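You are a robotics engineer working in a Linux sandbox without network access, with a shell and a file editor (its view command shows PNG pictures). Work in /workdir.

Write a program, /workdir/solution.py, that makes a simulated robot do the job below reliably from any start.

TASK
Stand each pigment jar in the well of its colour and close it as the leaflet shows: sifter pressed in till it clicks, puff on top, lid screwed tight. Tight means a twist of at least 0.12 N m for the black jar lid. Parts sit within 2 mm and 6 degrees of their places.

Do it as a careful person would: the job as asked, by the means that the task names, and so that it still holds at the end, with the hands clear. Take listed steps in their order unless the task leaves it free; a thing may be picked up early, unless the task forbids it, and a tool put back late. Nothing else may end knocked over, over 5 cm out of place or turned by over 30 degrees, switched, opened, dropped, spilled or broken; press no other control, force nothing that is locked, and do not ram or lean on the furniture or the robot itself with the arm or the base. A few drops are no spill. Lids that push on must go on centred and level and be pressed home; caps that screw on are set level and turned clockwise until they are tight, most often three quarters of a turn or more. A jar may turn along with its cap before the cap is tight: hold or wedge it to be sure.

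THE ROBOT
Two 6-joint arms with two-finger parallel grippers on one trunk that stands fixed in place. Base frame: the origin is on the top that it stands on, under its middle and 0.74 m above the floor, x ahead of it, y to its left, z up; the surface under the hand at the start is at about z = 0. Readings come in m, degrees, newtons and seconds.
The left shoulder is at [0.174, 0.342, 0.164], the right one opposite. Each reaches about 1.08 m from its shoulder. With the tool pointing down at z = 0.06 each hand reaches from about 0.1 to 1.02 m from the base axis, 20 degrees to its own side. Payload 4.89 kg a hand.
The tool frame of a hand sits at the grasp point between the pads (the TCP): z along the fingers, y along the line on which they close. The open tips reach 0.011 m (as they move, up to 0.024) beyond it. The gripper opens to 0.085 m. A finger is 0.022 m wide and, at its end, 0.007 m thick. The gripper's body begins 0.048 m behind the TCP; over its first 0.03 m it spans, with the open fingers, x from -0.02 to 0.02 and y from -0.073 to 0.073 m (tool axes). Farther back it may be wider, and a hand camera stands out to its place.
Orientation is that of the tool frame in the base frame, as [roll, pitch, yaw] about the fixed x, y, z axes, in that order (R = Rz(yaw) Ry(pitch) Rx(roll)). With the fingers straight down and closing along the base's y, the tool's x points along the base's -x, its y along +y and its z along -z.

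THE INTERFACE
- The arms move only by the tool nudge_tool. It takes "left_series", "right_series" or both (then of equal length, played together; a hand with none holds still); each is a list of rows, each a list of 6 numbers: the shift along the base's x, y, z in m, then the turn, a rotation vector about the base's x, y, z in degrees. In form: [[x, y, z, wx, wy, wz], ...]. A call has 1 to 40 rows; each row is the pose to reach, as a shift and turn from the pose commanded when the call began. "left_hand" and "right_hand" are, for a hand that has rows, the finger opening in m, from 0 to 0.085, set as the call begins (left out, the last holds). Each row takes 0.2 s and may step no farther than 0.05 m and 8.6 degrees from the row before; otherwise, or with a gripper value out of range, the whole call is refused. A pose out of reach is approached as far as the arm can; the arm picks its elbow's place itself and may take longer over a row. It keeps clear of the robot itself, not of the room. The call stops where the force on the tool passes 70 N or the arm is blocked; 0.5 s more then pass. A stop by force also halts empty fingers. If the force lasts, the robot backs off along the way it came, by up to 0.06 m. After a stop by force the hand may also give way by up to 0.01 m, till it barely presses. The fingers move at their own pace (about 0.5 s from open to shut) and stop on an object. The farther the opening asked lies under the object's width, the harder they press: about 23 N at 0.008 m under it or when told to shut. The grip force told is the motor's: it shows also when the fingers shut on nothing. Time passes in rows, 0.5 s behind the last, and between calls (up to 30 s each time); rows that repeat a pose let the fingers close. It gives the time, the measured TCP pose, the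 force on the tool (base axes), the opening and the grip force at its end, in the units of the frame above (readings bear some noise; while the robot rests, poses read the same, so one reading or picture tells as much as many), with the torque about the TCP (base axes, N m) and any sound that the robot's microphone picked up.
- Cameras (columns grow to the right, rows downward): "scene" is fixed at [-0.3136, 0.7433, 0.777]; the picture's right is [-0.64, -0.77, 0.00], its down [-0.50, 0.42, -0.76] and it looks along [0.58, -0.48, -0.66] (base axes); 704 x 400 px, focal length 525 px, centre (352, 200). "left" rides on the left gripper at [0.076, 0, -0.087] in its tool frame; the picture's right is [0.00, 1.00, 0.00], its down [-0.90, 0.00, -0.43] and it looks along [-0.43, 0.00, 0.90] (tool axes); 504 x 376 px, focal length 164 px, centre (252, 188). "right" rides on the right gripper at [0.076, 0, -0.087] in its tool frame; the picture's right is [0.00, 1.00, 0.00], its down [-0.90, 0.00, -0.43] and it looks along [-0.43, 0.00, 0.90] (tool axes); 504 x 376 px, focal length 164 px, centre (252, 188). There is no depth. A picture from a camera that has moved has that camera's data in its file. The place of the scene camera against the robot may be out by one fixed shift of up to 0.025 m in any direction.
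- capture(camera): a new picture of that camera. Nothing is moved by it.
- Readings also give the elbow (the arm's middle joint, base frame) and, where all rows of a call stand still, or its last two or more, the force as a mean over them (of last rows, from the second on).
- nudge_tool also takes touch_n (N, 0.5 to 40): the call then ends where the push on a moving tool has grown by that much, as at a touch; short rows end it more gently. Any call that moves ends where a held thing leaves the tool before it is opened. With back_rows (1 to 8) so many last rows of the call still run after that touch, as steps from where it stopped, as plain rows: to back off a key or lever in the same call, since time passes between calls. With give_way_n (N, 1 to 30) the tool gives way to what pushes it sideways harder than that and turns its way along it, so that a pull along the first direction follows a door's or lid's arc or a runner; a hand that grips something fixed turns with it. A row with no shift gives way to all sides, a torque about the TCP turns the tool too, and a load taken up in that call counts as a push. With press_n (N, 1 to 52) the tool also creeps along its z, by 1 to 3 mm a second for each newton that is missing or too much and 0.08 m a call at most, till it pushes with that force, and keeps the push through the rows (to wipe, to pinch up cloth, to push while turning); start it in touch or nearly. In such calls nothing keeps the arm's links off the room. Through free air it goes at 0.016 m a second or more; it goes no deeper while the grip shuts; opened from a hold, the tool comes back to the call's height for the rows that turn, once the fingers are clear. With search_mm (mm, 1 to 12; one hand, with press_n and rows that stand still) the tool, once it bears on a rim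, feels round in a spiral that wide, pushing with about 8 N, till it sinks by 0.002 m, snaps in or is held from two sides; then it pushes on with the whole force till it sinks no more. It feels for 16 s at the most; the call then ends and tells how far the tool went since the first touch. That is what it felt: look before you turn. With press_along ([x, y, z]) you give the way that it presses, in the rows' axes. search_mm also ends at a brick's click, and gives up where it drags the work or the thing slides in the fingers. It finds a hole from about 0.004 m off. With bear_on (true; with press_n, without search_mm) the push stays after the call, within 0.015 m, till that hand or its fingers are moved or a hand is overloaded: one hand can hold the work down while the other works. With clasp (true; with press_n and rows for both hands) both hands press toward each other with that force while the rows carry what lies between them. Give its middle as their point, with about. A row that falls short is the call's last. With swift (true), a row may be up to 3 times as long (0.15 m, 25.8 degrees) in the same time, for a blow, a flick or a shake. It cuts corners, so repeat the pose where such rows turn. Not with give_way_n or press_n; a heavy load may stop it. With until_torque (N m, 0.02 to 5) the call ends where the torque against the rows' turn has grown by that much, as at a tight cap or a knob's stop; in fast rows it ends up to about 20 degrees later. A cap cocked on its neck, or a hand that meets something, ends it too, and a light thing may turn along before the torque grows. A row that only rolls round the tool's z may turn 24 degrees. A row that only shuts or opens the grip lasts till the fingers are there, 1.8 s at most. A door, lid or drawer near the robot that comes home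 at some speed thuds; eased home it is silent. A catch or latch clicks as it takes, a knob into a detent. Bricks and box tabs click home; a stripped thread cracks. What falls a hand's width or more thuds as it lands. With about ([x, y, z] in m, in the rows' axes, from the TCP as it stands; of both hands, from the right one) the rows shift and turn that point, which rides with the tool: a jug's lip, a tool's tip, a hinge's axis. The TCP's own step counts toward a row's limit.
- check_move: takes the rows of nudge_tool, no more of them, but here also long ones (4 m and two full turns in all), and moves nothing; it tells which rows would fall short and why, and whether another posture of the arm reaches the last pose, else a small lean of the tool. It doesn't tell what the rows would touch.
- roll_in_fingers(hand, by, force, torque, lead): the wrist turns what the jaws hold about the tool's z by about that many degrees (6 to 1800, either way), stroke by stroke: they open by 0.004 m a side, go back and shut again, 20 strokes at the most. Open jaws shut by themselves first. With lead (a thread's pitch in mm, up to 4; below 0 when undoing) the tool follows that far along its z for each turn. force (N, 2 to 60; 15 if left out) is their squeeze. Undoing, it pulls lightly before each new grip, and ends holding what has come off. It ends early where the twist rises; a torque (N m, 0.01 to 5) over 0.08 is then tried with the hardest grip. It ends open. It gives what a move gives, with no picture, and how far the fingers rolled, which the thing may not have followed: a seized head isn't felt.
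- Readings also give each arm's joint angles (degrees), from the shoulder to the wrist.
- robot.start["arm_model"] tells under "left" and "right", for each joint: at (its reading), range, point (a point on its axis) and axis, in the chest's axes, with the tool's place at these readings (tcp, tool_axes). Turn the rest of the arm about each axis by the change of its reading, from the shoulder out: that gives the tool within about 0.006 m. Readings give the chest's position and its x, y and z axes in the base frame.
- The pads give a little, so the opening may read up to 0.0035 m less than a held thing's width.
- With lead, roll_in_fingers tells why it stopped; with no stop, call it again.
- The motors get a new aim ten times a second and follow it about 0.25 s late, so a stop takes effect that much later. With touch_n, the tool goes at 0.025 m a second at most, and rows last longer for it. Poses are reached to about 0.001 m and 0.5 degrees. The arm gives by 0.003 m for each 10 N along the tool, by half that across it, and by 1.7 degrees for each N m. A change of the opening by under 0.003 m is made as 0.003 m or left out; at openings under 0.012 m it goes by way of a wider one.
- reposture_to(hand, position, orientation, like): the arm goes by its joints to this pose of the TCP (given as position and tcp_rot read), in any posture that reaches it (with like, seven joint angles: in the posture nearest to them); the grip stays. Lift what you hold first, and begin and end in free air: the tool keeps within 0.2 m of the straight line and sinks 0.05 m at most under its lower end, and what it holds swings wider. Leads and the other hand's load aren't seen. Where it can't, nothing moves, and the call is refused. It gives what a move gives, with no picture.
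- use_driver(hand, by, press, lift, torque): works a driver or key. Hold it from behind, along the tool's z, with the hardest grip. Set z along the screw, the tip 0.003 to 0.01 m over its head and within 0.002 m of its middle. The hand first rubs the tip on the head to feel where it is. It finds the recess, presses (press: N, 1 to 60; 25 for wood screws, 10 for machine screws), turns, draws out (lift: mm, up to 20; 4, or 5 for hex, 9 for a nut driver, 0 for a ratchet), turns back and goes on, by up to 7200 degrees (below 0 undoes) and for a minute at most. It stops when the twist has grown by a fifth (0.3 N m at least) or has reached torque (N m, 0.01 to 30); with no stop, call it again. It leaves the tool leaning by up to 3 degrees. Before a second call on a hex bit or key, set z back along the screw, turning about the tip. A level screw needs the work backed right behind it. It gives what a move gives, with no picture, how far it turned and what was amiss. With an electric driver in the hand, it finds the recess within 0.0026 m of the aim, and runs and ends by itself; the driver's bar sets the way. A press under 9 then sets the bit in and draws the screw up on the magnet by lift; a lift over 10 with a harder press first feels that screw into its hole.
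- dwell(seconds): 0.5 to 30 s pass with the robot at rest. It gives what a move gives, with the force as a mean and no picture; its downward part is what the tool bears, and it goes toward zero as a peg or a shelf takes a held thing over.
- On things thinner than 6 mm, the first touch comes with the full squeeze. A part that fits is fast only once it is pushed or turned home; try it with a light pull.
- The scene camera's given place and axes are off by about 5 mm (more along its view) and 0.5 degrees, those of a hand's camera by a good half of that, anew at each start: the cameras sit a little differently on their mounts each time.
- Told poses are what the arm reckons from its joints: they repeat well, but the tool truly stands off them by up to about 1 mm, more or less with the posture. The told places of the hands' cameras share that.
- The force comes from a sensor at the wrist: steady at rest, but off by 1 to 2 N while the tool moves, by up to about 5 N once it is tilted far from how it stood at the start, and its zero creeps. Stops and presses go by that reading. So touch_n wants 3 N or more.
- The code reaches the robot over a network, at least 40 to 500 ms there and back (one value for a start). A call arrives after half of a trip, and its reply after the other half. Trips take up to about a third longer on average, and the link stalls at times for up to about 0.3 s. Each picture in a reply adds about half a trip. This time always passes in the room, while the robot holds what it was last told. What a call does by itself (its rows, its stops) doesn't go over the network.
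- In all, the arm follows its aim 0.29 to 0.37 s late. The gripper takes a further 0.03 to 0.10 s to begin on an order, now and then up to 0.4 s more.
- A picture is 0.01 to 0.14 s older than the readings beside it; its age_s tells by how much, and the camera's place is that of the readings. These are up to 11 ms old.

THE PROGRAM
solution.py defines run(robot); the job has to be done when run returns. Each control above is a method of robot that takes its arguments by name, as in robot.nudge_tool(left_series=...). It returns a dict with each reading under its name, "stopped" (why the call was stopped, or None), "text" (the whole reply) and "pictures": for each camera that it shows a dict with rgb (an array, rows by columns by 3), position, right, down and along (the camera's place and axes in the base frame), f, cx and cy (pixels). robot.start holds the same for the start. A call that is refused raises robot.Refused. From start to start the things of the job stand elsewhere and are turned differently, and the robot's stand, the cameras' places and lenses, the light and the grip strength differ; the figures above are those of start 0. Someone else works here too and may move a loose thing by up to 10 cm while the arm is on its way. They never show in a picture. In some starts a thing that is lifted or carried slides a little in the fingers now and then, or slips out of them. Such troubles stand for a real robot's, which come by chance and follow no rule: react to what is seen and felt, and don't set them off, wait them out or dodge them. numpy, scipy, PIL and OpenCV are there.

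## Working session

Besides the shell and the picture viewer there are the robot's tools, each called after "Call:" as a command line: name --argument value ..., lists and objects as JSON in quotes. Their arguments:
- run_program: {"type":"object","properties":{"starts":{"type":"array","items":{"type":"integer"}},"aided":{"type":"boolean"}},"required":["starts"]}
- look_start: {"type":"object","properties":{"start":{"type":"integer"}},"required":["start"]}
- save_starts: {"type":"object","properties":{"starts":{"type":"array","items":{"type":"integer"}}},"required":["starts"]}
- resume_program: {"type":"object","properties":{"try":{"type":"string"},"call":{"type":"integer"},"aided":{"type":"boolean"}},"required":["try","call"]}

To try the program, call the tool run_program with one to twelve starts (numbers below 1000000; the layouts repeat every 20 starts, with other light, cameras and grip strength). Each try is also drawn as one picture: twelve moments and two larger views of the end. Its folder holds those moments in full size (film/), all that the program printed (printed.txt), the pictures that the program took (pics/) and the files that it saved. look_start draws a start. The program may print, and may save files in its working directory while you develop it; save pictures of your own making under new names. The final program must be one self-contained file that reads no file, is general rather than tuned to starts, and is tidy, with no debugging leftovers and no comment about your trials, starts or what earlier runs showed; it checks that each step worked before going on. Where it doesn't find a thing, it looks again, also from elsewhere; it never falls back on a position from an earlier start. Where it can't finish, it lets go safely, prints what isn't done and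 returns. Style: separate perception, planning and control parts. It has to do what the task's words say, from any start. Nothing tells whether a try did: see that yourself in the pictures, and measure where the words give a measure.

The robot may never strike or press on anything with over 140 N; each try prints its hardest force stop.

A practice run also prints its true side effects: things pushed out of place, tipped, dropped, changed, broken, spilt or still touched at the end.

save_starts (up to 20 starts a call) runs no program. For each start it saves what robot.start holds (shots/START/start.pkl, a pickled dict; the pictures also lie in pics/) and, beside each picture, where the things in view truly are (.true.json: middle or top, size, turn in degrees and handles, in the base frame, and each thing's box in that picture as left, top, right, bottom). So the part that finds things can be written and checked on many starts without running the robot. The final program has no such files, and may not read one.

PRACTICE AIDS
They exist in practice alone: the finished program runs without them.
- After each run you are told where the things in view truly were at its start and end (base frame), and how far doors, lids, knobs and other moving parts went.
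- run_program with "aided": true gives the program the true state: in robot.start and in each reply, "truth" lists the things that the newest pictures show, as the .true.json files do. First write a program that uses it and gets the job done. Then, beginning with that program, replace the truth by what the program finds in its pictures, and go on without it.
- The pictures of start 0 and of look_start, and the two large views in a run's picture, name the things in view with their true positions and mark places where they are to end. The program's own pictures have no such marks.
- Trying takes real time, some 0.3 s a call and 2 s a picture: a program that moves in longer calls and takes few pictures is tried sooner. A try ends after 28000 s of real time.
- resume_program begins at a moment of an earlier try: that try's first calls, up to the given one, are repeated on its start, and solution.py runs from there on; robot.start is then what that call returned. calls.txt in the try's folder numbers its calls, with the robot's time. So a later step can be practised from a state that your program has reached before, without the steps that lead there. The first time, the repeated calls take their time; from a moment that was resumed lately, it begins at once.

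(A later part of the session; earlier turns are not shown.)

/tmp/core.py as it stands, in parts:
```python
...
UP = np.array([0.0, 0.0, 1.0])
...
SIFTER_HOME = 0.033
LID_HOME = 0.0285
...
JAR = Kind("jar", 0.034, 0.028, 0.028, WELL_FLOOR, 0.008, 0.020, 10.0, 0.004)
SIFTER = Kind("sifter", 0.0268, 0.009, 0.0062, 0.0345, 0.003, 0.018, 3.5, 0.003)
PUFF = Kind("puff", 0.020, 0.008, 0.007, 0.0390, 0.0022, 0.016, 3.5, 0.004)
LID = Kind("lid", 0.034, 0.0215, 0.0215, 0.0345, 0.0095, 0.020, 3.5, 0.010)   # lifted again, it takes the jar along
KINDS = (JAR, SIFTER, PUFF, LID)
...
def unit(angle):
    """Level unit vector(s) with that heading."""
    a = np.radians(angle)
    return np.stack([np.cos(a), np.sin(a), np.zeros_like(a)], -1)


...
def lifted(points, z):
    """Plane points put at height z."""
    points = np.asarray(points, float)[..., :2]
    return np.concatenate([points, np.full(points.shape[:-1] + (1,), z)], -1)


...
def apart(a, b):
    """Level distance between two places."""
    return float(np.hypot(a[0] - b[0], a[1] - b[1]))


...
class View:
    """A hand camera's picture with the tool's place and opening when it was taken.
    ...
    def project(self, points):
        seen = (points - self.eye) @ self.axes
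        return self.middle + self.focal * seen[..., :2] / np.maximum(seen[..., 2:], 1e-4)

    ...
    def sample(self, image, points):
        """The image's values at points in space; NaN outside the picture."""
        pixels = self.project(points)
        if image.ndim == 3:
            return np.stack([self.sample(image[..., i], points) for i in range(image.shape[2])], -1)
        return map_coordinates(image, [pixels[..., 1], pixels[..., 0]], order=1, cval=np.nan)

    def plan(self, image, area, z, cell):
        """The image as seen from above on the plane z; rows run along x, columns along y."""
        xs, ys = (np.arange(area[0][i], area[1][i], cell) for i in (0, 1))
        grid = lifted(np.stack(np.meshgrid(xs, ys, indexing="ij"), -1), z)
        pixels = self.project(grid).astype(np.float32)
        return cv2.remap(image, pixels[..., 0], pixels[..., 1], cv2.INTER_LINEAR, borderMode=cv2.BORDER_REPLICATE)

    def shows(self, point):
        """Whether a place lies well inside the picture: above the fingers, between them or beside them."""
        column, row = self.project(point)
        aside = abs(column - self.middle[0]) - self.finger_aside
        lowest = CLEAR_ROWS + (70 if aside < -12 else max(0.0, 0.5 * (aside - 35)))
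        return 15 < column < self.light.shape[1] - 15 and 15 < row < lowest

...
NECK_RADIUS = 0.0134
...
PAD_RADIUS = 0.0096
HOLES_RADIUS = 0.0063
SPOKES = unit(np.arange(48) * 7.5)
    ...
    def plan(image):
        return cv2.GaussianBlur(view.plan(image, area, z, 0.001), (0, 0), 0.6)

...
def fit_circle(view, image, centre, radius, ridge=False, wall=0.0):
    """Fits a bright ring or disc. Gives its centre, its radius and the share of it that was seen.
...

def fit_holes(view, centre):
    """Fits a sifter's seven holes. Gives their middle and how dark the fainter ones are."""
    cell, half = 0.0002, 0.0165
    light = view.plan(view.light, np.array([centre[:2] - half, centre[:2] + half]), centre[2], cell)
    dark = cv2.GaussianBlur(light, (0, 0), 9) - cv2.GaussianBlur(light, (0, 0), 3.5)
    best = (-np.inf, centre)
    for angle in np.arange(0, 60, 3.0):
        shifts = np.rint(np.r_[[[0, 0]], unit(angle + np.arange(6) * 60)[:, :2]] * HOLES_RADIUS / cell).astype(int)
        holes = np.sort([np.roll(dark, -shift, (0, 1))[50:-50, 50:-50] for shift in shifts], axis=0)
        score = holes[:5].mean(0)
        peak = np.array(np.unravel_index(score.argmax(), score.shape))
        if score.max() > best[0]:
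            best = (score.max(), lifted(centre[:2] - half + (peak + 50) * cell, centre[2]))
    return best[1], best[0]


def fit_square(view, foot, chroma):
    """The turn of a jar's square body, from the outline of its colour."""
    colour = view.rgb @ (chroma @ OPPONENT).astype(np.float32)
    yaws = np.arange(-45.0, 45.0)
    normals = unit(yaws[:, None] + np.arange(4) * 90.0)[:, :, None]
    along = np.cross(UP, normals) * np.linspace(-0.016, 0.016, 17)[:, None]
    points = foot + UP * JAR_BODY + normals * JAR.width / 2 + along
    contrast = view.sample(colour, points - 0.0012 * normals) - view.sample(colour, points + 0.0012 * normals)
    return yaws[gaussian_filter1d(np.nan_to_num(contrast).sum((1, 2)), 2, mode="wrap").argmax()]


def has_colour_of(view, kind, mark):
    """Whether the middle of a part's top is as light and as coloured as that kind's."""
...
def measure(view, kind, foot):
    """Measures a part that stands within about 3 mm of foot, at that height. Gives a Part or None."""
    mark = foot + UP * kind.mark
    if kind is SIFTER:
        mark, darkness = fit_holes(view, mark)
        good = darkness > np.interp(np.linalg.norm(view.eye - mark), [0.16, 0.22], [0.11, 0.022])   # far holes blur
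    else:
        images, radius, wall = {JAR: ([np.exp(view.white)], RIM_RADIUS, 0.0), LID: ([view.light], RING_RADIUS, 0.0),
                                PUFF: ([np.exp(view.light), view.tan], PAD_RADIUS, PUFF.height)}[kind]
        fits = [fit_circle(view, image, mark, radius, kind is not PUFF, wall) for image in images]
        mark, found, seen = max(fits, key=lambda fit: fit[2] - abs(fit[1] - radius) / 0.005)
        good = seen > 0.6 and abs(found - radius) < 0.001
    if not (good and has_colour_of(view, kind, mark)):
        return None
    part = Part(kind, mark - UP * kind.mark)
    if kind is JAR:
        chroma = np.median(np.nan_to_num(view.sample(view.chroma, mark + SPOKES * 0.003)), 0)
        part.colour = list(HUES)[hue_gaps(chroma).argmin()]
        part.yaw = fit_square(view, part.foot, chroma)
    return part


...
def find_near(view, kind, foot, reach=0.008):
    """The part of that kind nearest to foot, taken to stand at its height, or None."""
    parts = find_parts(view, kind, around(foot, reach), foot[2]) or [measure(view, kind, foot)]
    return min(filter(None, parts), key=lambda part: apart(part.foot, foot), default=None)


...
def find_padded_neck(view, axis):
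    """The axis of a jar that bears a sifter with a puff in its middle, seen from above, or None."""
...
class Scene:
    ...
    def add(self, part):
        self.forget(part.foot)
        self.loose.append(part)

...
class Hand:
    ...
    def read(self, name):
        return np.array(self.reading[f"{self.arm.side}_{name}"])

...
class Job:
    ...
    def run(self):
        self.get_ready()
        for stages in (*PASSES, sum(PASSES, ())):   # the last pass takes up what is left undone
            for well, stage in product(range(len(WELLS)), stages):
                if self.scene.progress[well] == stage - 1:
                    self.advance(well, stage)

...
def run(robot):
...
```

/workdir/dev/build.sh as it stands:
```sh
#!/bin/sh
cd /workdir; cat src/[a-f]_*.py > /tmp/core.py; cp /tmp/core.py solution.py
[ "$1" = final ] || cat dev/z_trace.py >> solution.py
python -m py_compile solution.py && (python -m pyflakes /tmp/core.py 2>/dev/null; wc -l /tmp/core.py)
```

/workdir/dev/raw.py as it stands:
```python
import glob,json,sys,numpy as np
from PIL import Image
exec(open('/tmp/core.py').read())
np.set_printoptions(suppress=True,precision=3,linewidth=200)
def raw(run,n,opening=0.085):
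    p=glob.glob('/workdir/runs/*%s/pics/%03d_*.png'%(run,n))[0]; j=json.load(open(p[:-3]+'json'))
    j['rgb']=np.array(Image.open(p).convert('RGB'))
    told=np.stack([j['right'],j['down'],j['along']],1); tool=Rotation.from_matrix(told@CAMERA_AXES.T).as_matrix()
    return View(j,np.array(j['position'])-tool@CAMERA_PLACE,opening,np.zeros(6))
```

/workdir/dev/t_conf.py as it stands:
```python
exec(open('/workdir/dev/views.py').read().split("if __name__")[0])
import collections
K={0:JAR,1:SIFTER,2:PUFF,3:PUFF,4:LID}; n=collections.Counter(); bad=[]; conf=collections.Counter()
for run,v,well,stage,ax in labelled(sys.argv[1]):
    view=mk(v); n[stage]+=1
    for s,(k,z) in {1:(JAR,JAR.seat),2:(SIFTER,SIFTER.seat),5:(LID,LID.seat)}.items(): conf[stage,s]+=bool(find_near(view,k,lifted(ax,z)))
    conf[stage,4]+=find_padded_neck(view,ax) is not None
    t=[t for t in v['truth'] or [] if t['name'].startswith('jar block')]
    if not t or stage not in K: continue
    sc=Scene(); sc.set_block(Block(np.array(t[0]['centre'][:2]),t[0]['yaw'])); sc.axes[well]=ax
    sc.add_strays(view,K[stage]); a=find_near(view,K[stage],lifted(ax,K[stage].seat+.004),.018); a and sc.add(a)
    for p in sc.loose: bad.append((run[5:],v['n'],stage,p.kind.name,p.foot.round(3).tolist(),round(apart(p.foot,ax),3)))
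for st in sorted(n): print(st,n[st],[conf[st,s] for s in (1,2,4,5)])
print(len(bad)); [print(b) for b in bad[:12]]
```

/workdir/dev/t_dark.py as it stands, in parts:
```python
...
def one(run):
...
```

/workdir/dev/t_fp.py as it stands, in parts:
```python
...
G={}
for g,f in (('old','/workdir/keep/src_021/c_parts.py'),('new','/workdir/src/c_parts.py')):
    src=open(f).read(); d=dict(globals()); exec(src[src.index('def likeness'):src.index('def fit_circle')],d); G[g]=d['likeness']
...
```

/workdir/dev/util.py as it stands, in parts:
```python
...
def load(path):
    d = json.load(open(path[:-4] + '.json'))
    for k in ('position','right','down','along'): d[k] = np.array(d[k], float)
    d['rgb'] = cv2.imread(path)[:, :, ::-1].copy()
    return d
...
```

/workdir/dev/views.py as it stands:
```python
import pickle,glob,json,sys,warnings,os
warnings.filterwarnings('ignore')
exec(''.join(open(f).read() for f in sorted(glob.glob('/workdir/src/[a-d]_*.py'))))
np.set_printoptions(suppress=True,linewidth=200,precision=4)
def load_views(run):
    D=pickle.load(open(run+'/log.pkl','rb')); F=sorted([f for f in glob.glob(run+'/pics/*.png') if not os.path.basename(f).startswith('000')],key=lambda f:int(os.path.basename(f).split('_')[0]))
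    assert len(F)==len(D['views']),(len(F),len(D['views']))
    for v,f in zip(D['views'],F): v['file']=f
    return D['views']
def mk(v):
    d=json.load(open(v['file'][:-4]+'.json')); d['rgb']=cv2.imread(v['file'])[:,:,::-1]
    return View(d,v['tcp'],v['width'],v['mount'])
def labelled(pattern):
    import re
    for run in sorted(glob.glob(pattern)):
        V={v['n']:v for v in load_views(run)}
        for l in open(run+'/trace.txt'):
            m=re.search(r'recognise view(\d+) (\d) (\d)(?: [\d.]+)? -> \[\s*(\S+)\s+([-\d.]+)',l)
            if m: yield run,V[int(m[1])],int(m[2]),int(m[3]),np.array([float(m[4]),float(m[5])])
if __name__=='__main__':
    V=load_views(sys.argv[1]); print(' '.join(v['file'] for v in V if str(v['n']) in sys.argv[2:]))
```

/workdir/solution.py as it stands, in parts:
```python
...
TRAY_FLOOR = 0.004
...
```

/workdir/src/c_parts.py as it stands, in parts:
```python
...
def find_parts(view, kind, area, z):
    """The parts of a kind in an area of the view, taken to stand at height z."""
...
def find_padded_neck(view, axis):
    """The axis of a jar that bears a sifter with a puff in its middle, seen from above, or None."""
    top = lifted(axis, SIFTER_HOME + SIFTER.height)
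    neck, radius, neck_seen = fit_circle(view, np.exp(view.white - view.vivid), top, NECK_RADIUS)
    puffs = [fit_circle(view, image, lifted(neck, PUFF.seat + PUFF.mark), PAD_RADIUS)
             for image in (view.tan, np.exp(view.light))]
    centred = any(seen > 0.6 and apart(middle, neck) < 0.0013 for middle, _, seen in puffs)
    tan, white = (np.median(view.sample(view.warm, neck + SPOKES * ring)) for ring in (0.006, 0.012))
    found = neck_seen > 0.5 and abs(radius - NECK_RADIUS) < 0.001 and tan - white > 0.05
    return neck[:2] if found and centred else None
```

```bash
cd /workdir; cat > dev/t_dark2.py <<'E'
import os; os.environ['OMP_NUM_THREADS']='1'; os.environ['OPENBLAS_NUM_THREADS']='1'
exec(open('/workdir/dev/t_dark.py').read().split("def probe")[0])
def holes2(view, centre):
    cell, half = 0.0002, 0.0165
    light = view.plan(view.light, np.array([centre[:2] - half, centre[:2] + half]), centre[2], cell)
    dark = cv2.GaussianBlur(light, (0, 0), 9) - cv2.GaussianBlur(light, (0, 0), 3.5)
    best = (-np.inf,)
    for angle in np.arange(0, 60, 3.0):
        shifts = np.rint(np.r_[[[0, 0]], unit(angle + np.arange(6) * 60)[:, :2]] * HOLES_RADIUS / cell).astype(int)
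        holes = np.sort([np.roll(dark, -shift, (0, 1))[50:-50, 50:-50] for shift in shifts], axis=0)
        score = holes[:5].mean(0)
        peak = np.array(np.unravel_index(score.argmax(), score.shape))
        if score.max() > best[0]: best = (score.max(), peak + 50, angle)
    s, peak, angle = best
    def at(a, r): return dark[tuple((peak + np.rint(unit(a + np.arange(6) * 60)[:, :2] * r / cell).astype(int)).T)]
    h, b = at(angle, HOLES_RADIUS), at(angle + 30, HOLES_RADIUS * 1.15)
    c = h - np.maximum(b, np.roll(b, 1))
    return lifted(centre[:2] - half + peak * cell, centre[2]), s, np.sort(c)[:4].mean(), np.sort(c)[1]
def probe(view,m):
    mark,d,c1,c2=holes2(view,m); return d,float(np.linalg.norm(view.eye-mark)),bool(has_colour_of(view,SIFTER,mark)),c1,c2
exec('def one'+open('/workdir/dev/t_dark.py').read().split('def one')[1].split("if __name__")[0])
def extra(run):
    out=[]
    for v in load_views(run):
        if 'survey' in v['by'] and v['truth']:
            view=mk(v)
            for t in v['truth']:
                for name,k in (('sifter',SIFTER),('puff',PUFF)):
                    if name in t['name'] and t['centre'][2]<0.02 and view.shows(lifted(t['centre'],0.0102)): out.append((run[5:],v['n'],name+'_survey',*probe(view,lifted(t['centre'],0.0102))))
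    return one(run)+out
if __name__=='__main__':
    runs=sorted(sum((glob.glob(p) for p in sys.argv[1].split(',')),[]))
    R=sum(mp.Pool(2).map(extra,runs),[]); pickle.dump(R,open('/tmp/dark2.pkl','wb'))
    for c in sorted({r[2] for r in R}):
        A=np.array([r[3:] for r in R if r[2]==c],float); ok=A[:,2]>0
        print('%-13s n %3d'%(c,len(A)),' | '.join('min %.3f p5 %.3f p95 %.3f max %.3f okmax %.3f'%(A[:,i].min(),*np.percentile(A[:,i],[5,95]),A[:,i].max(),A[ok,i].max() if ok.any() else -9) for i in (0,3,4)))
    exec(open('/workdir/dev/raw.py').read())
    for n,xy in ((268,[.394,.463]),(298,[.394,.538]),(336,[.394,.538]),(347,[.394,.538]),(359,[.394,.538]),(357,[.394,.538]),(341,[.394,.538]),(353,[.394,.538]),(75,[.394,.538]),(75,[.456,.5]),(75,[.456,.425])): print(n,np.array(probe(raw('022_start215',n),lifted(xy,0.0102)),float))
E
time python dev/t_dark2.py 'runs/019*,runs/020*,runs/017*,runs/015*'
```

```text
jar_far       n 224 min 0.020 p5 0.032 p95 0.103 max 0.128 okmax -9.000 | min -0.211 p5 -0.096 p95 0.067 max 0.100 okmax -9.000 | min -0.241 p5 -0.141 p95 -0.001 max 0.052 okmax -9.000
jar_near      n 224 min 0.022 p5 0.033 p95 0.119 max 0.158 okmax 0.107 | min -0.202 p5 -0.099 p95 0.042 max 0.102 okmax 0.034 | min -0.254 p5 -0.139 p95 0.021 max 0.058 okmax 0.029
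lid_far       n 212 min 0.044 p5 0.061 p95 0.122 max 0.156 okmax -9.000 | min -0.168 p5 -0.144 p95 0.036 max 0.099 okmax -9.000 | min -0.338 p5 -0.252 p95 0.029 max 0.125 okmax -9.000
lid_near      n 212 min 0.056 p5 0.085 p95 0.155 max 0.194 okmax -9.000 | min -0.141 p5 -0.103 p95 0.096 max 0.136 okmax -9.000 | min -0.222 p5 -0.144 p95 0.102 max 0.163 okmax -9.000
puff_far      n 219 min -0.006 p5 0.005 p95 0.035 max 0.045 okmax 0.045 | min -0.107 p5 -0.064 p95 0.016 max 0.043 okmax 0.043 | min -0.172 p5 -0.092 p95 -0.001 max 0.031 okmax -0.005
puff_near     n 219 min 0.002 p5 0.005 p95 0.033 max 0.049 okmax -9.000 | min -0.068 p5 -0.021 p95 0.020 max 0.046 okmax -9.000 | min -0.075 p5 -0.037 p95 0.007 max 0.017 okmax -9.000
puff_survey   n 266 min -0.008 p5 -0.004 p95 0.034 max 0.093 okmax -0.003 | min -0.120 p5 -0.043 p95 0.018 max 0.092 okmax -0.004 | min -0.172 p5 -0.054 p95 0.007 max 0.049 okmax -0.002
sifter_far    n 211 min 0.127 p5 0.209 p95 0.871 max 0.937 okmax 0.937 | min 0.178 p5 0.253 p95 0.984 max 1.068 okmax 1.068 | min 0.174 p5 0.251 p95 0.968 max 1.053 okmax 1.053
sifter_near   n 211 min 0.132 p5 0.144 p95 0.512 max 0.858 okmax 0.858 | min 0.140 p5 0.157 p95 0.586 max 1.004 okmax 1.004 | min 0.119 p5 0.152 p95 0.587 max 0.994 okmax 0.994
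sifter_survey n 287 min 0.051 p5 0.071 p95 0.500 max 0.765 okmax 0.765 | min 0.071 p5 0.105 p95 0.587 max 0.904 okmax 0.904 | min 0.071 p5 0.102 p95 0.573 max 0.904 okmax 0.904
stage0        n 230 min -0.003 p5 -0.001 p95 0.038 max 0.068 okmax -9.000 | min -0.298 p5 -0.205 p95 0.009 max 0.053 okmax -9.000 | min -0.477 p5 -0.333 p95 -0.001 max 0.010 okmax -9.000
stage1        n 420 min 0.035 p5 0.050 p95 0.122 max 0.153 okmax -9.000 | min -0.200 p5 -0.085 p95 0.039 max 0.125 okmax -9.000 | min -0.225 p5 -0.154 p95 0.006 max 0.054 okmax -9.000
stage2        n 420 min 0.214 p5 0.276 p95 0.873 max 1.105 okmax 1.105 | min 0.257 p5 0.323 p95 0.980 max 1.258 okmax 1.258 | min 0.251 p5 0.318 p95 0.973 max 1.267 okmax 1.267
stage3        n 217 min 0.096 p5 0.229 p95 0.811 max 1.056 okmax 1.056 | min 0.101 p5 0.266 p95 0.928 max 1.200 okmax 1.200 | min 0.020 p5 0.261 p95 0.905 max 1.198 okmax 1.198
stage4        n 423 min 0.011 p5 0.018 p95 0.082 max 0.137 okmax 0.096 | min -0.164 p5 -0.073 p95 0.072 max 0.125 okmax 0.107 | min -0.263 p5 -0.114 p95 0.005 max 0.016 okmax 0.007
stage5        n 416 min 0.036 p5 0.045 p95 0.091 max 0.132 okmax -9.000 | min -0.183 p5 -0.143 p95 -0.011 max 0.056 okmax -9.000 | min -0.324 p5 -0.255 p95 -0.021 max 0.070 okmax -9.000
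stage6        n 208 min 0.040 p5 0.052 p95 0.103 max 0.125 okmax -9.000 | min -0.157 p5 -0.116 p95 0.007 max 0.033 okmax -9.000 | min -0.279 p5 -0.205 p95 -0.005 max 0.035 okmax -9.000
tray_far      n 211 min 0.001 p5 0.002 p95 0.009 max 0.017 okmax 0.014 | min -0.014 p5 -0.002 p95 0.008 max 0.018 okmax 0.016 | min -0.015 p5 -0.004 p95 0.008 max 0.016 okmax 0.015
tray_near     n 210 min 0.001 p5 0.001 p95 0.008 max 0.016 okmax 0.011 | min -0.009 p5 -0.002 p95 0.007 max 0.014 okmax 0.010 | min -0.014 p5 -0.004 p95 0.007 max 0.013 okmax 0.008
268 [0.108 0.161 1.    0.108 0.107]
298 [0.099 0.161 1.    0.113 0.115]
336 [0.097 0.161 1.    0.1   0.097]
347 [0.098 0.16  1.    0.1   0.102]
359 [0.104 0.16  1.    0.12  0.117]
357 [0.157 0.166 1.    0.192 0.196]
341 [0.034 0.26  1.    0.039 0.033]
353 [0.037 0.278 1.    0.067 0.063]
75 [0.034 0.269 1.    0.062 0.059]
75 [0.019 0.284 1.    0.038 0.038]
75 [0.012 0.284 1.    0.029 0.027]
real	4m19.108s
user	7m22.841s
sys	0m8.345s
```

```bash
cd /workdir; python - <<'E'
p='src/c_parts.py'; s=open(p).read()
a=s.index('def fit_holes'); b=s.index('def fit_square')
s=s[:a]+'''def fit_holes(view, centre):
    """Fits a sifter's seven holes. Gives their middle and how much darker they are than the gaps between them."""
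    def hexagon(angle, radius):
        return np.rint(unit(angle + np.arange(6) * 60)[:, :2] * radius / cell).astype(int)

    cell, half = 0.0002, 0.0165
    light = view.plan(view.light, np.array([centre[:2] - half, centre[:2] + half]), centre[2], cell)
    dark = cv2.GaussianBlur(light, (0, 0), 9) - cv2.GaussianBlur(light, (0, 0), 3.5)
    fits = []
    for angle in np.arange(0, 60, 3.0):
        shifts = np.r_[[[0, 0]], hexagon(angle, HOLES_RADIUS)]
        score = np.sort([np.roll(dark, -shift, (0, 1))[50:-50, 50:-50] for shift in shifts], axis=0)[:5].mean(0)
        fits.append((score.max(), angle, np.add(np.unravel_index(score.argmax(), score.shape), 50)))
    _, angle, peak = max(fits, key=lambda fit: fit[0])
    holes = dark[tuple((peak + hexagon(angle, HOLES_RADIUS)).T)]
    gaps = dark[tuple((peak + hexagon(angle + 30, 1.15 * HOLES_RADIUS)).T)]
    contrasts = np.sort(holes - np.maximum(gaps, np.roll(gaps, 1)))
    return lifted(centre[:2] - half + peak * cell, centre[2]), contrasts[1]


'''+s[b:]
old='''        mark, darkness = fit_holes(view, mark)
        good = darkness > np.interp(np.linalg.norm(view.eye - mark), [0.16, 0.22], [0.11, 0.022])   # far holes blur
'''
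new='''        mark, contrast = fit_holes(view, mark)
        good = contrast > np.interp(np.linalg.norm(view.eye - mark), [0.16, 0.22], [0.04, 0.02])   # far holes blur
'''
assert old in s; open(p,'w').write(s.replace(old,new))
E
cat src/[a-f]_*.py > /tmp/core.py
cat > dev/t_stress.py <<'E'
import os; os.environ['OMP_NUM_THREADS']='1'; os.environ['OPENBLAS_NUM_THREADS']='1'
exec(open('/workdir/dev/views.py').read().split("if __name__")[0])
import collections, multiprocessing as mp, re
cv2.setNumThreads(1)
rng=np.random.default_rng(1)
DEG={'none':lambda a:a,'blur':lambda a:cv2.GaussianBlur(a,(0,0),0.6),'bright':lambda a:a*1.2,'dark':lambda a:a*0.7+rng.normal(0,2,a.shape)}
def mkd(v,deg):
    d=json.load(open(v['file'][:-4]+'.json')); d['rgb']=DEG[deg](cv2.imread(v['file'])[:,:,::-1].astype(np.float32)).clip(0,255).round()
    return View(d,v['tcp'],v['width'],v['mount'])
TOP={1:(JAR,JAR.seat),2:(SIFTER,SIFTER.seat),3:(SIFTER,SIFTER_HOME),5:(LID,LID.seat),6:(LID,LID_HOME)}
def one(run):
    out=[]; step=int(sys.argv[2])
    for _,v,well,stage,ax in list(labelled(run))[hash(run)%step::step]:
        if stage==0: continue
        for deg in DEG:
            view=mkd(v,deg)
            if stage==4: r=find_padded_neck(view,ax)
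            else: k,z=TOP[stage]; p=find_near(view,k,lifted(ax,z)); r=p.foot if p else None
            out.append((run[5:],v['n'],'stage%d'%stage,deg,r is not None and apart(r,ax)<0.001))
    V={v['n']:v for v in load_views(run)}; ns=sorted(V); i=0
    for l in open(run+'/trace.txt'):
        m=re.search(r'^\s*(\d+).*approach \w*?(jar|sifter|puff|lid)\(.*-> \[\w+\((\S+) (\S+) (\S+) ',l)
        if not m: continue
        i+=1
        if i%step: continue
        foot=np.array([float(x) for x in m.groups()[2:]]); k={k.name:k for k in KINDS}[m[2]]
        for tag,n in zip(('far','near'),[n for n in ns if n<=int(m[1])][-2:]):
            for deg in DEG:
                p=find_near(mkd(V[n],deg),k,foot); out.append((run[5:],n,k.name+'_'+tag,deg,bool(p) and apart(p.foot,foot)<0.0015))
    return out
if __name__=='__main__':
    runs=sorted(sum((glob.glob(p) for p in sys.argv[1].split(',')),[]))
    R=sum(mp.Pool(2).map(one,runs),[]); pickle.dump(R,open('/tmp/stress.pkl','wb'))
    for c in sorted({r[2] for r in R}):
        print('%-12s'%c,'n',sum(r[2]==c and r[3]=='none' for r in R),{d:sum(r[2]==c and r[3]==d and not r[4] for r in R) for d in DEG})
    print(collections.Counter((r[0],r[2],r[3]) for r in R if not r[4]).most_common(30))
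E
time python dev/t_stress.py 'runs/019*,runs/020*,runs/017*,runs/015*' 3
```

```text
jar_far      n 53 {'none': 0, 'blur': 0, 'bright': 0, 'dark': 0}
jar_near     n 53 {'none': 0, 'blur': 0, 'bright': 0, 'dark': 0}
lid_far      n 52 {'none': 0, 'blur': 0, 'bright': 0, 'dark': 0}
lid_near     n 52 {'none': 0, 'blur': 0, 'bright': 0, 'dark': 0}
puff_far     n 83 {'none': 0, 'blur': 0, 'bright': 0, 'dark': 0}
puff_near    n 83 {'none': 0, 'blur': 0, 'bright': 0, 'dark': 0}
sifter_far   n 77 {'none': 0, 'blur': 0, 'bright': 1, 'dark': 0}
sifter_near  n 77 {'none': 0, 'blur': 0, 'bright': 0, 'dark': 0}
stage1       n 137 {'none': 0, 'blur': 0, 'bright': 0, 'dark': 0}
stage2       n 140 {'none': 0, 'blur': 0, 'bright': 0, 'dark': 0}
stage3       n 68 {'none': 1, 'blur': 1, 'bright': 1, 'dark': 1}
stage4       n 145 {'none': 0, 'blur': 0, 'bright': 4, 'dark': 0}
stage5       n 139 {'none': 0, 'blur': 0, 'bright': 0, 'dark': 0}
stage6       n 69 {'none': 0, 'blur': 0, 'bright': 0, 'dark': 0}
[(('019_start111', 'stage4', 'bright'), 2), (('019_start112', 'stage4', 'bright'), 2), (('015_start13', 'stage3', 'none'), 1), (('015_start13', 'stage3', 'blur'), 1), (('015_start13', 'stage3', 'bright'), 1), (('015_start13', 'stage3', 'dark'), 1), (('015_start19', 'sifter_far', 'bright'), 1)]
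real	4m56.950s
user	8m25.591s
sys	0m8.620s
```

```bash
cd /workdir; cat > /tmp/t.py <<'E'
exec(open('/workdir/dev/t_stress.py').read().split("def one")[0])
R=[r for r in pickle.load(open('/tmp/stress.pkl','rb')) if not r[4] and r[2].startswith('stage') and r[3] in('none','bright')]
T=[]
def pad(view,axis):
    top = lifted(axis, SIFTER_HOME + SIFTER.height)
    neck, radius, neck_seen = fit_circle(view, np.exp(view.white - view.vivid), top, NECK_RADIUS)
    puffs = [fit_circle(view, image, lifted(neck, PUFF.seat + PUFF.mark), PAD_RADIUS) for image in (view.tan, np.exp(view.light))]
    tan, white = (np.median(view.sample(view.warm, neck + SPOKES * ring)) for ring in (0.006, 0.012))
    return 'neck %.2f r %.1f'%(neck_seen,radius*1000),[('%.2f'%s,'%.1f'%(1000*apart(m,neck))) for m,_,s in puffs],'tan %.3f white %.3f'%(tan,white),np.median(view.sample(view.rgb,neck+SPOKES*.006),0).round(), 'holes %.3f'%fit_holes(view,top-UP*0.003)[1]
for run,n,c,deg,_ in R:
    for _,v,well,stage,ax in labelled('runs/'+run):
        if v['n']!=n: continue
        print(run,n,c,deg,v['by'])
        for d in ('none','bright'):
            view=mkd(v,d); print('    ',d,pad(view,ax))
            cc,r=view.project(lifted(ax,.042)).astype(int); im=DEG[d](cv2.imread(v['file']).astype(np.float32)).clip(0,255).astype(np.uint8); im=cv2.copyMakeBorder(im,40,40,40,40,0)[r:r+80,cc:cc+80]; T.append(cv2.resize(im,(240,240),interpolation=cv2.INTER_CUBIC))
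T+=[T[0]*0]*(-len(T)%6); cv2.imwrite('/tmp/m.png',np.vstack([np.hstack(T[i:i+6]) for i in range(0,len(T),6)]))
E
python /tmp/t.py
```

```text
015_start13 525 stage3 none ['bring', 'inspect']
     none ('neck 0.25 r 13.6', [('0.29', '5.2'), ('0.21', '4.9')], 'tan 0.040 white 0.011', array([237., 236., 213.], dtype=float32), 'holes 0.079')
     bright ('neck 0.21 r 14.0', [('0.31', '4.7'), ('0.17', '4.2')], 'tan 0.019 white 0.026', array([260., 260., 251.], dtype=float32), 'holes 0.079')
015_start13 525 stage3 bright ['bring', 'inspect']
     none ('neck 0.25 r 13.6', [('0.29', '5.2'), ('0.21', '4.9')], 'tan 0.040 white 0.011', array([237., 236., 213.], dtype=float32), 'holes 0.079')
     bright ('neck 0.21 r 14.0', [('0.31', '4.7'), ('0.17', '4.2')], 'tan 0.019 white 0.026', array([260., 260., 251.], dtype=float32), 'holes 0.079')
019_start111 410 stage4 bright ['bring', 'inspect']
     none ('neck 1.00 r 13.5', [('1.00', '0.4'), ('1.00', '0.2')], 'tan 0.102 white 0.000', array([249., 249., 225.], dtype=float32), 'holes 0.002')
     bright ('neck 1.00 r 13.6', [('0.75', '0.4'), ('0.88', '0.3')], 'tan 0.000 white 0.000', array([263., 263., 263.], dtype=float32), 'holes 0.006')
019_start111 539 stage4 bright ['bring', 'inspect']
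     none ('neck 1.00 r 13.5', [('1.00', '0.5'), ('0.92', '0.1')], 'tan 0.108 white 0.000', array([254., 254., 227.], dtype=float32), 'holes -0.003')
     bright ('neck 1.00 r 13.6', [('0.92', '0.4'), ('0.90', '0.1')], 'tan 0.000 white 0.000', array([267., 267., 267.], dtype=float32), 'holes -0.020')
019_start112 377 stage4 bright ['bring', 'inspect']
     none ('neck 1.00 r 13.4', [('1.00', '0.3'), ('0.98', '0.1')], 'tan 0.123 white 0.000', array([256., 256., 226.], dtype=float32), 'holes -0.005')
     bright ('neck 1.00 r 13.5', [('0.67', '0.5'), ('0.96', '0.1')], 'tan 0.033 white 0.000', array([263., 263., 255.], dtype=float32), 'holes -0.001')
019_start112 596 stage4 bright ['bring', 'inspect']
     none ('neck 1.00 r 13.4', [('1.00', '0.6'), ('0.96', '0.4')], 'tan 0.118 white 0.000', array([258., 258., 229.], dtype=float32), 'holes -0.003')
     bright ('neck 1.00 r 13.5', [('0.62', '0.9'), ('0.90', '0.5')], 'tan 0.010 white 0.000', array([263., 263., 260.], dtype=float32), 'holes -0.001')
```

View /tmp/m.png

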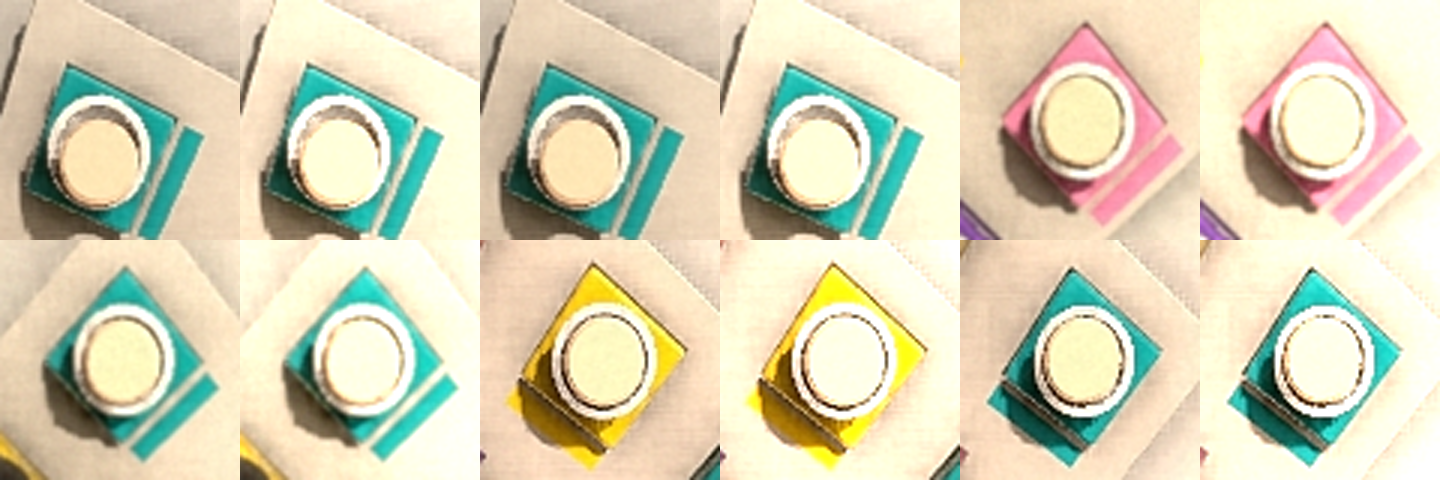

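```bash
cd /workdir; python - <<'E'
p='src/c_parts.py'; s=open(p).read()
old='''        good = contrast > np.interp(np.linalg.norm(view.eye - mark), [0.16, 0.22], [0.04, 0.02])   # far holes blur
'''
new='''        distance = np.linalg.norm(view.eye - mark)
        good = contrast > np.interp(distance, [0.135, 0.155, 0.22], [0.10, 0.04, 0.02])   # far holes blur
'''
assert old in s; s=s.replace(old,new)
old='''    found = neck_seen > 0.5 and abs(radius - NECK_RADIUS) < 0.001 and tan - white > 0.05
'''
new='''    washed_out = np.median(view.sample(view.white, neck + SPOKES * 0.006)) > np.log(235)
    covered = fit_holes(view, neck)[1] < 0.05 if washed_out else tan - white > 0.05
    found = neck_seen > 0.5 and abs(radius - NECK_RADIUS) < 0.001 and covered
'''
assert old in s; s=s.replace(old,new); open(p,'w').write(s)
E
dev/build.sh final; awk 'length>120' solution.py; export OMP_NUM_THREADS=1 OPENBLAS_NUM_THREADS=1
(python dev/t_conf.py 'runs/019*' > /tmp/c1.txt 2>&1 & python dev/t_conf.py 'runs/020*' > /tmp/c2.txt 2>&1; python dev/t_stress.py 'runs/019_start11[12]' 1 > /tmp/c3.txt 2>&1; wait); cat /tmp/c1.txt /tmp/c2.txt /tmp/c3.txt
cat > /tmp/t.py <<'E'
exec(open('/workdir/dev/raw.py').read())
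for a,b in ((266,268),(296,298),(334,336),(345,347),(357,359)):
    far=raw('022_start215',a,0.036); near=raw('022_start215',b,0.036)
    seen=find_near(far,SIFTER,lifted(far.eye,0.004)); again=find_near(near,SIFTER,seen.foot); print(a,again and again.foot)
for n in (215,223,227,245,253,257,396): 
    v=raw('022_start215',n,0.036); m,c=fit_holes(v,lifted(v.eye,0.041)); print(n,round(c,3),round(np.linalg.norm(v.eye-m),3))
for n in (75,104,155,341,353): print(n,len(find_parts(raw('022_start215',n),SIFTER,np.array([[.3,.3],[.5,.6]]),TRAY_FLOOR)))
E
python /tmp/t.py
```

```text
1326 /tmp/core.py
0 64 [0, 0, 0, 0]
1 120 [120, 0, 10, 0]
2 120 [0, 120, 0, 0]
3 60 [0, 60, 0, 0]
4 120 [0, 0, 120, 0]
5 120 [0, 0, 0, 120]
6 60 [0, 0, 0, 60]
1
('019_start113', 238, 1, 'sifter', [0.418, 0.172, 0.019], 0.106)
0 34 [0, 0, 0, 0]
1 60 [60, 0, 9, 0]
2 60 [0, 60, 3, 0]
3 30 [0, 30, 1, 0]
4 61 [0, 0, 61, 0]
5 60 [0, 0, 0, 60]
6 30 [0, 0, 0, 30]
0
jar_far      n 11 {'none': 0, 'blur': 0, 'bright': 0, 'dark': 1}
jar_near     n 11 {'none': 0, 'blur': 0, 'bright': 0, 'dark': 0}
lid_far      n 10 {'none': 0, 'blur': 0, 'bright': 0, 'dark': 0}
lid_near     n 10 {'none': 0, 'blur': 0, 'bright': 0, 'dark': 0}
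puff_far     n 10 {'none': 0, 'blur': 0, 'bright': 0, 'dark': 0}
puff_near    n 10 {'none': 0, 'blur': 0, 'bright': 0, 'dark': 0}
sifter_far   n 10 {'none': 0, 'blur': 0, 'bright': 0, 'dark': 0}
sifter_near  n 10 {'none': 0, 'blur': 0, 'bright': 0, 'dark': 0}
stage1       n 20 {'none': 0, 'blur': 0, 'bright': 0, 'dark': 0}
stage2       n 20 {'none': 0, 'blur': 0, 'bright': 0, 'dark': 0}
stage3       n 10 {'none': 0, 'blur': 0, 'bright': 0, 'dark': 0}
stage4       n 20 {'none': 0, 'blur': 0, 'bright': 0, 'dark': 0}
stage5       n 20 {'none': 0, 'blur': 0, 'bright': 0, 'dark': 0}
stage6       n 10 {'none': 0, 'blur': 0, 'bright': 0, 'dark': 0}
[(('019_start111', 'jar_far', 'dark'), 1)]
266 [0.394 0.463 0.004]
296 [0.394 0.538 0.004]
334 [0.394 0.538 0.004]
345 [0.394 0.538 0.004]
357 [0.394 0.538 0.004]
215 0.073 0.132
223 0.253 0.132
227 0.262 0.132
245 -0.101 0.136
253 0.26 0.135
257 0.237 0.135
396 0.245 0.135
75 5
104 5
155 5
341 1
353 1
```

```bash
cd /workdir; python - <<'E'
p='src/c_parts.py'; s=open(p).read()
old='''    covered = fit_holes(view, neck)[1] < 0.05 if washed_out else tan - white > 0.05
'''
new='''    covered = (tan - white > 0.05 or washed_out) and fit_holes(view, neck)[1] < 0.06
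'''
assert old in s; s=s.replace(old,new); open(p,'w').write(s)
E
dev/build.sh final; awk 'length>120' solution.py; export OMP_NUM_THREADS=1 OPENBLAS_NUM_THREADS=1
(python dev/t_conf.py 'runs/019*' > /tmp/c1.txt 2>&1 & python dev/t_conf.py 'runs/020*' > /tmp/c2.txt 2>&1; python dev/t_conf.py 'runs/017_start10[0-4]' > /tmp/c3.txt 2>&1; wait); cat /tmp/c1.txt /tmp/c2.txt /tmp/c3.txt; sed -n '/^def find_padded_neck/,/^# ====/p' solution.py
```

```text
1326 /tmp/core.py
0 64 [0, 0, 0, 0]
1 120 [120, 0, 10, 0]
2 120 [0, 120, 0, 0]
3 60 [0, 60, 0, 0]
4 120 [0, 0, 120, 0]
5 120 [0, 0, 0, 120]
6 60 [0, 0, 0, 60]
1
('019_start113', 238, 1, 'sifter', [0.418, 0.172, 0.019], 0.106)
0 34 [0, 0, 0, 0]
1 60 [60, 0, 8, 0]
2 60 [0, 60, 0, 0]
3 30 [0, 30, 0, 0]
4 61 [0, 0, 61, 0]
5 60 [0, 0, 0, 60]
6 30 [0, 0, 0, 30]
0
0 28 [0, 0, 0, 0]
1 50 [50, 0, 2, 0]
2 50 [0, 50, 0, 0]
3 27 [0, 27, 0, 0]
4 52 [0, 0, 52, 0]
5 46 [0, 0, 0, 46]
6 23 [0, 0, 0, 23]
1
('017_start100', 177, 1, 'sifter', [0.396, 0.19, 0.019], 0.106)
def find_padded_neck(view, axis):
    """The axis of a jar that bears a sifter with a puff in its middle, seen from above, or None."""
    top = lifted(axis, SIFTER_HOME + SIFTER.height)
    neck, radius, neck_seen = fit_circle(view, np.exp(view.white - view.vivid), top, NECK_RADIUS)
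    puffs = [fit_circle(view, image, lifted(neck, PUFF.seat + PUFF.mark), PAD_RADIUS)
             for image in (view.tan, np.exp(view.light))]
    centred = any(seen > 0.6 and apart(middle, neck) < 0.0013 for middle, _, seen in puffs)
    tan, white = (np.median(view.sample(view.warm, neck + SPOKES * ring)) for ring in (0.006, 0.012))
    washed_out = np.median(view.sample(view.white, neck + SPOKES * 0.006)) > np.log(235)
    covered = (tan - white > 0.05 or washed_out) and fit_holes(view, neck)[1] < 0.06
    found = neck_seen > 0.5 and abs(radius - NECK_RADIUS) < 0.001 and covered
    return neck[:2] if found and centred else None


# ======================================================================================
```

```bash
cd /workdir; cp -r src keep/src_023; cp solution.py keep/solution_023.py; md5sum solution.py
```

```text
43227212e77caa01f63154e174eacb43  solution.py
```

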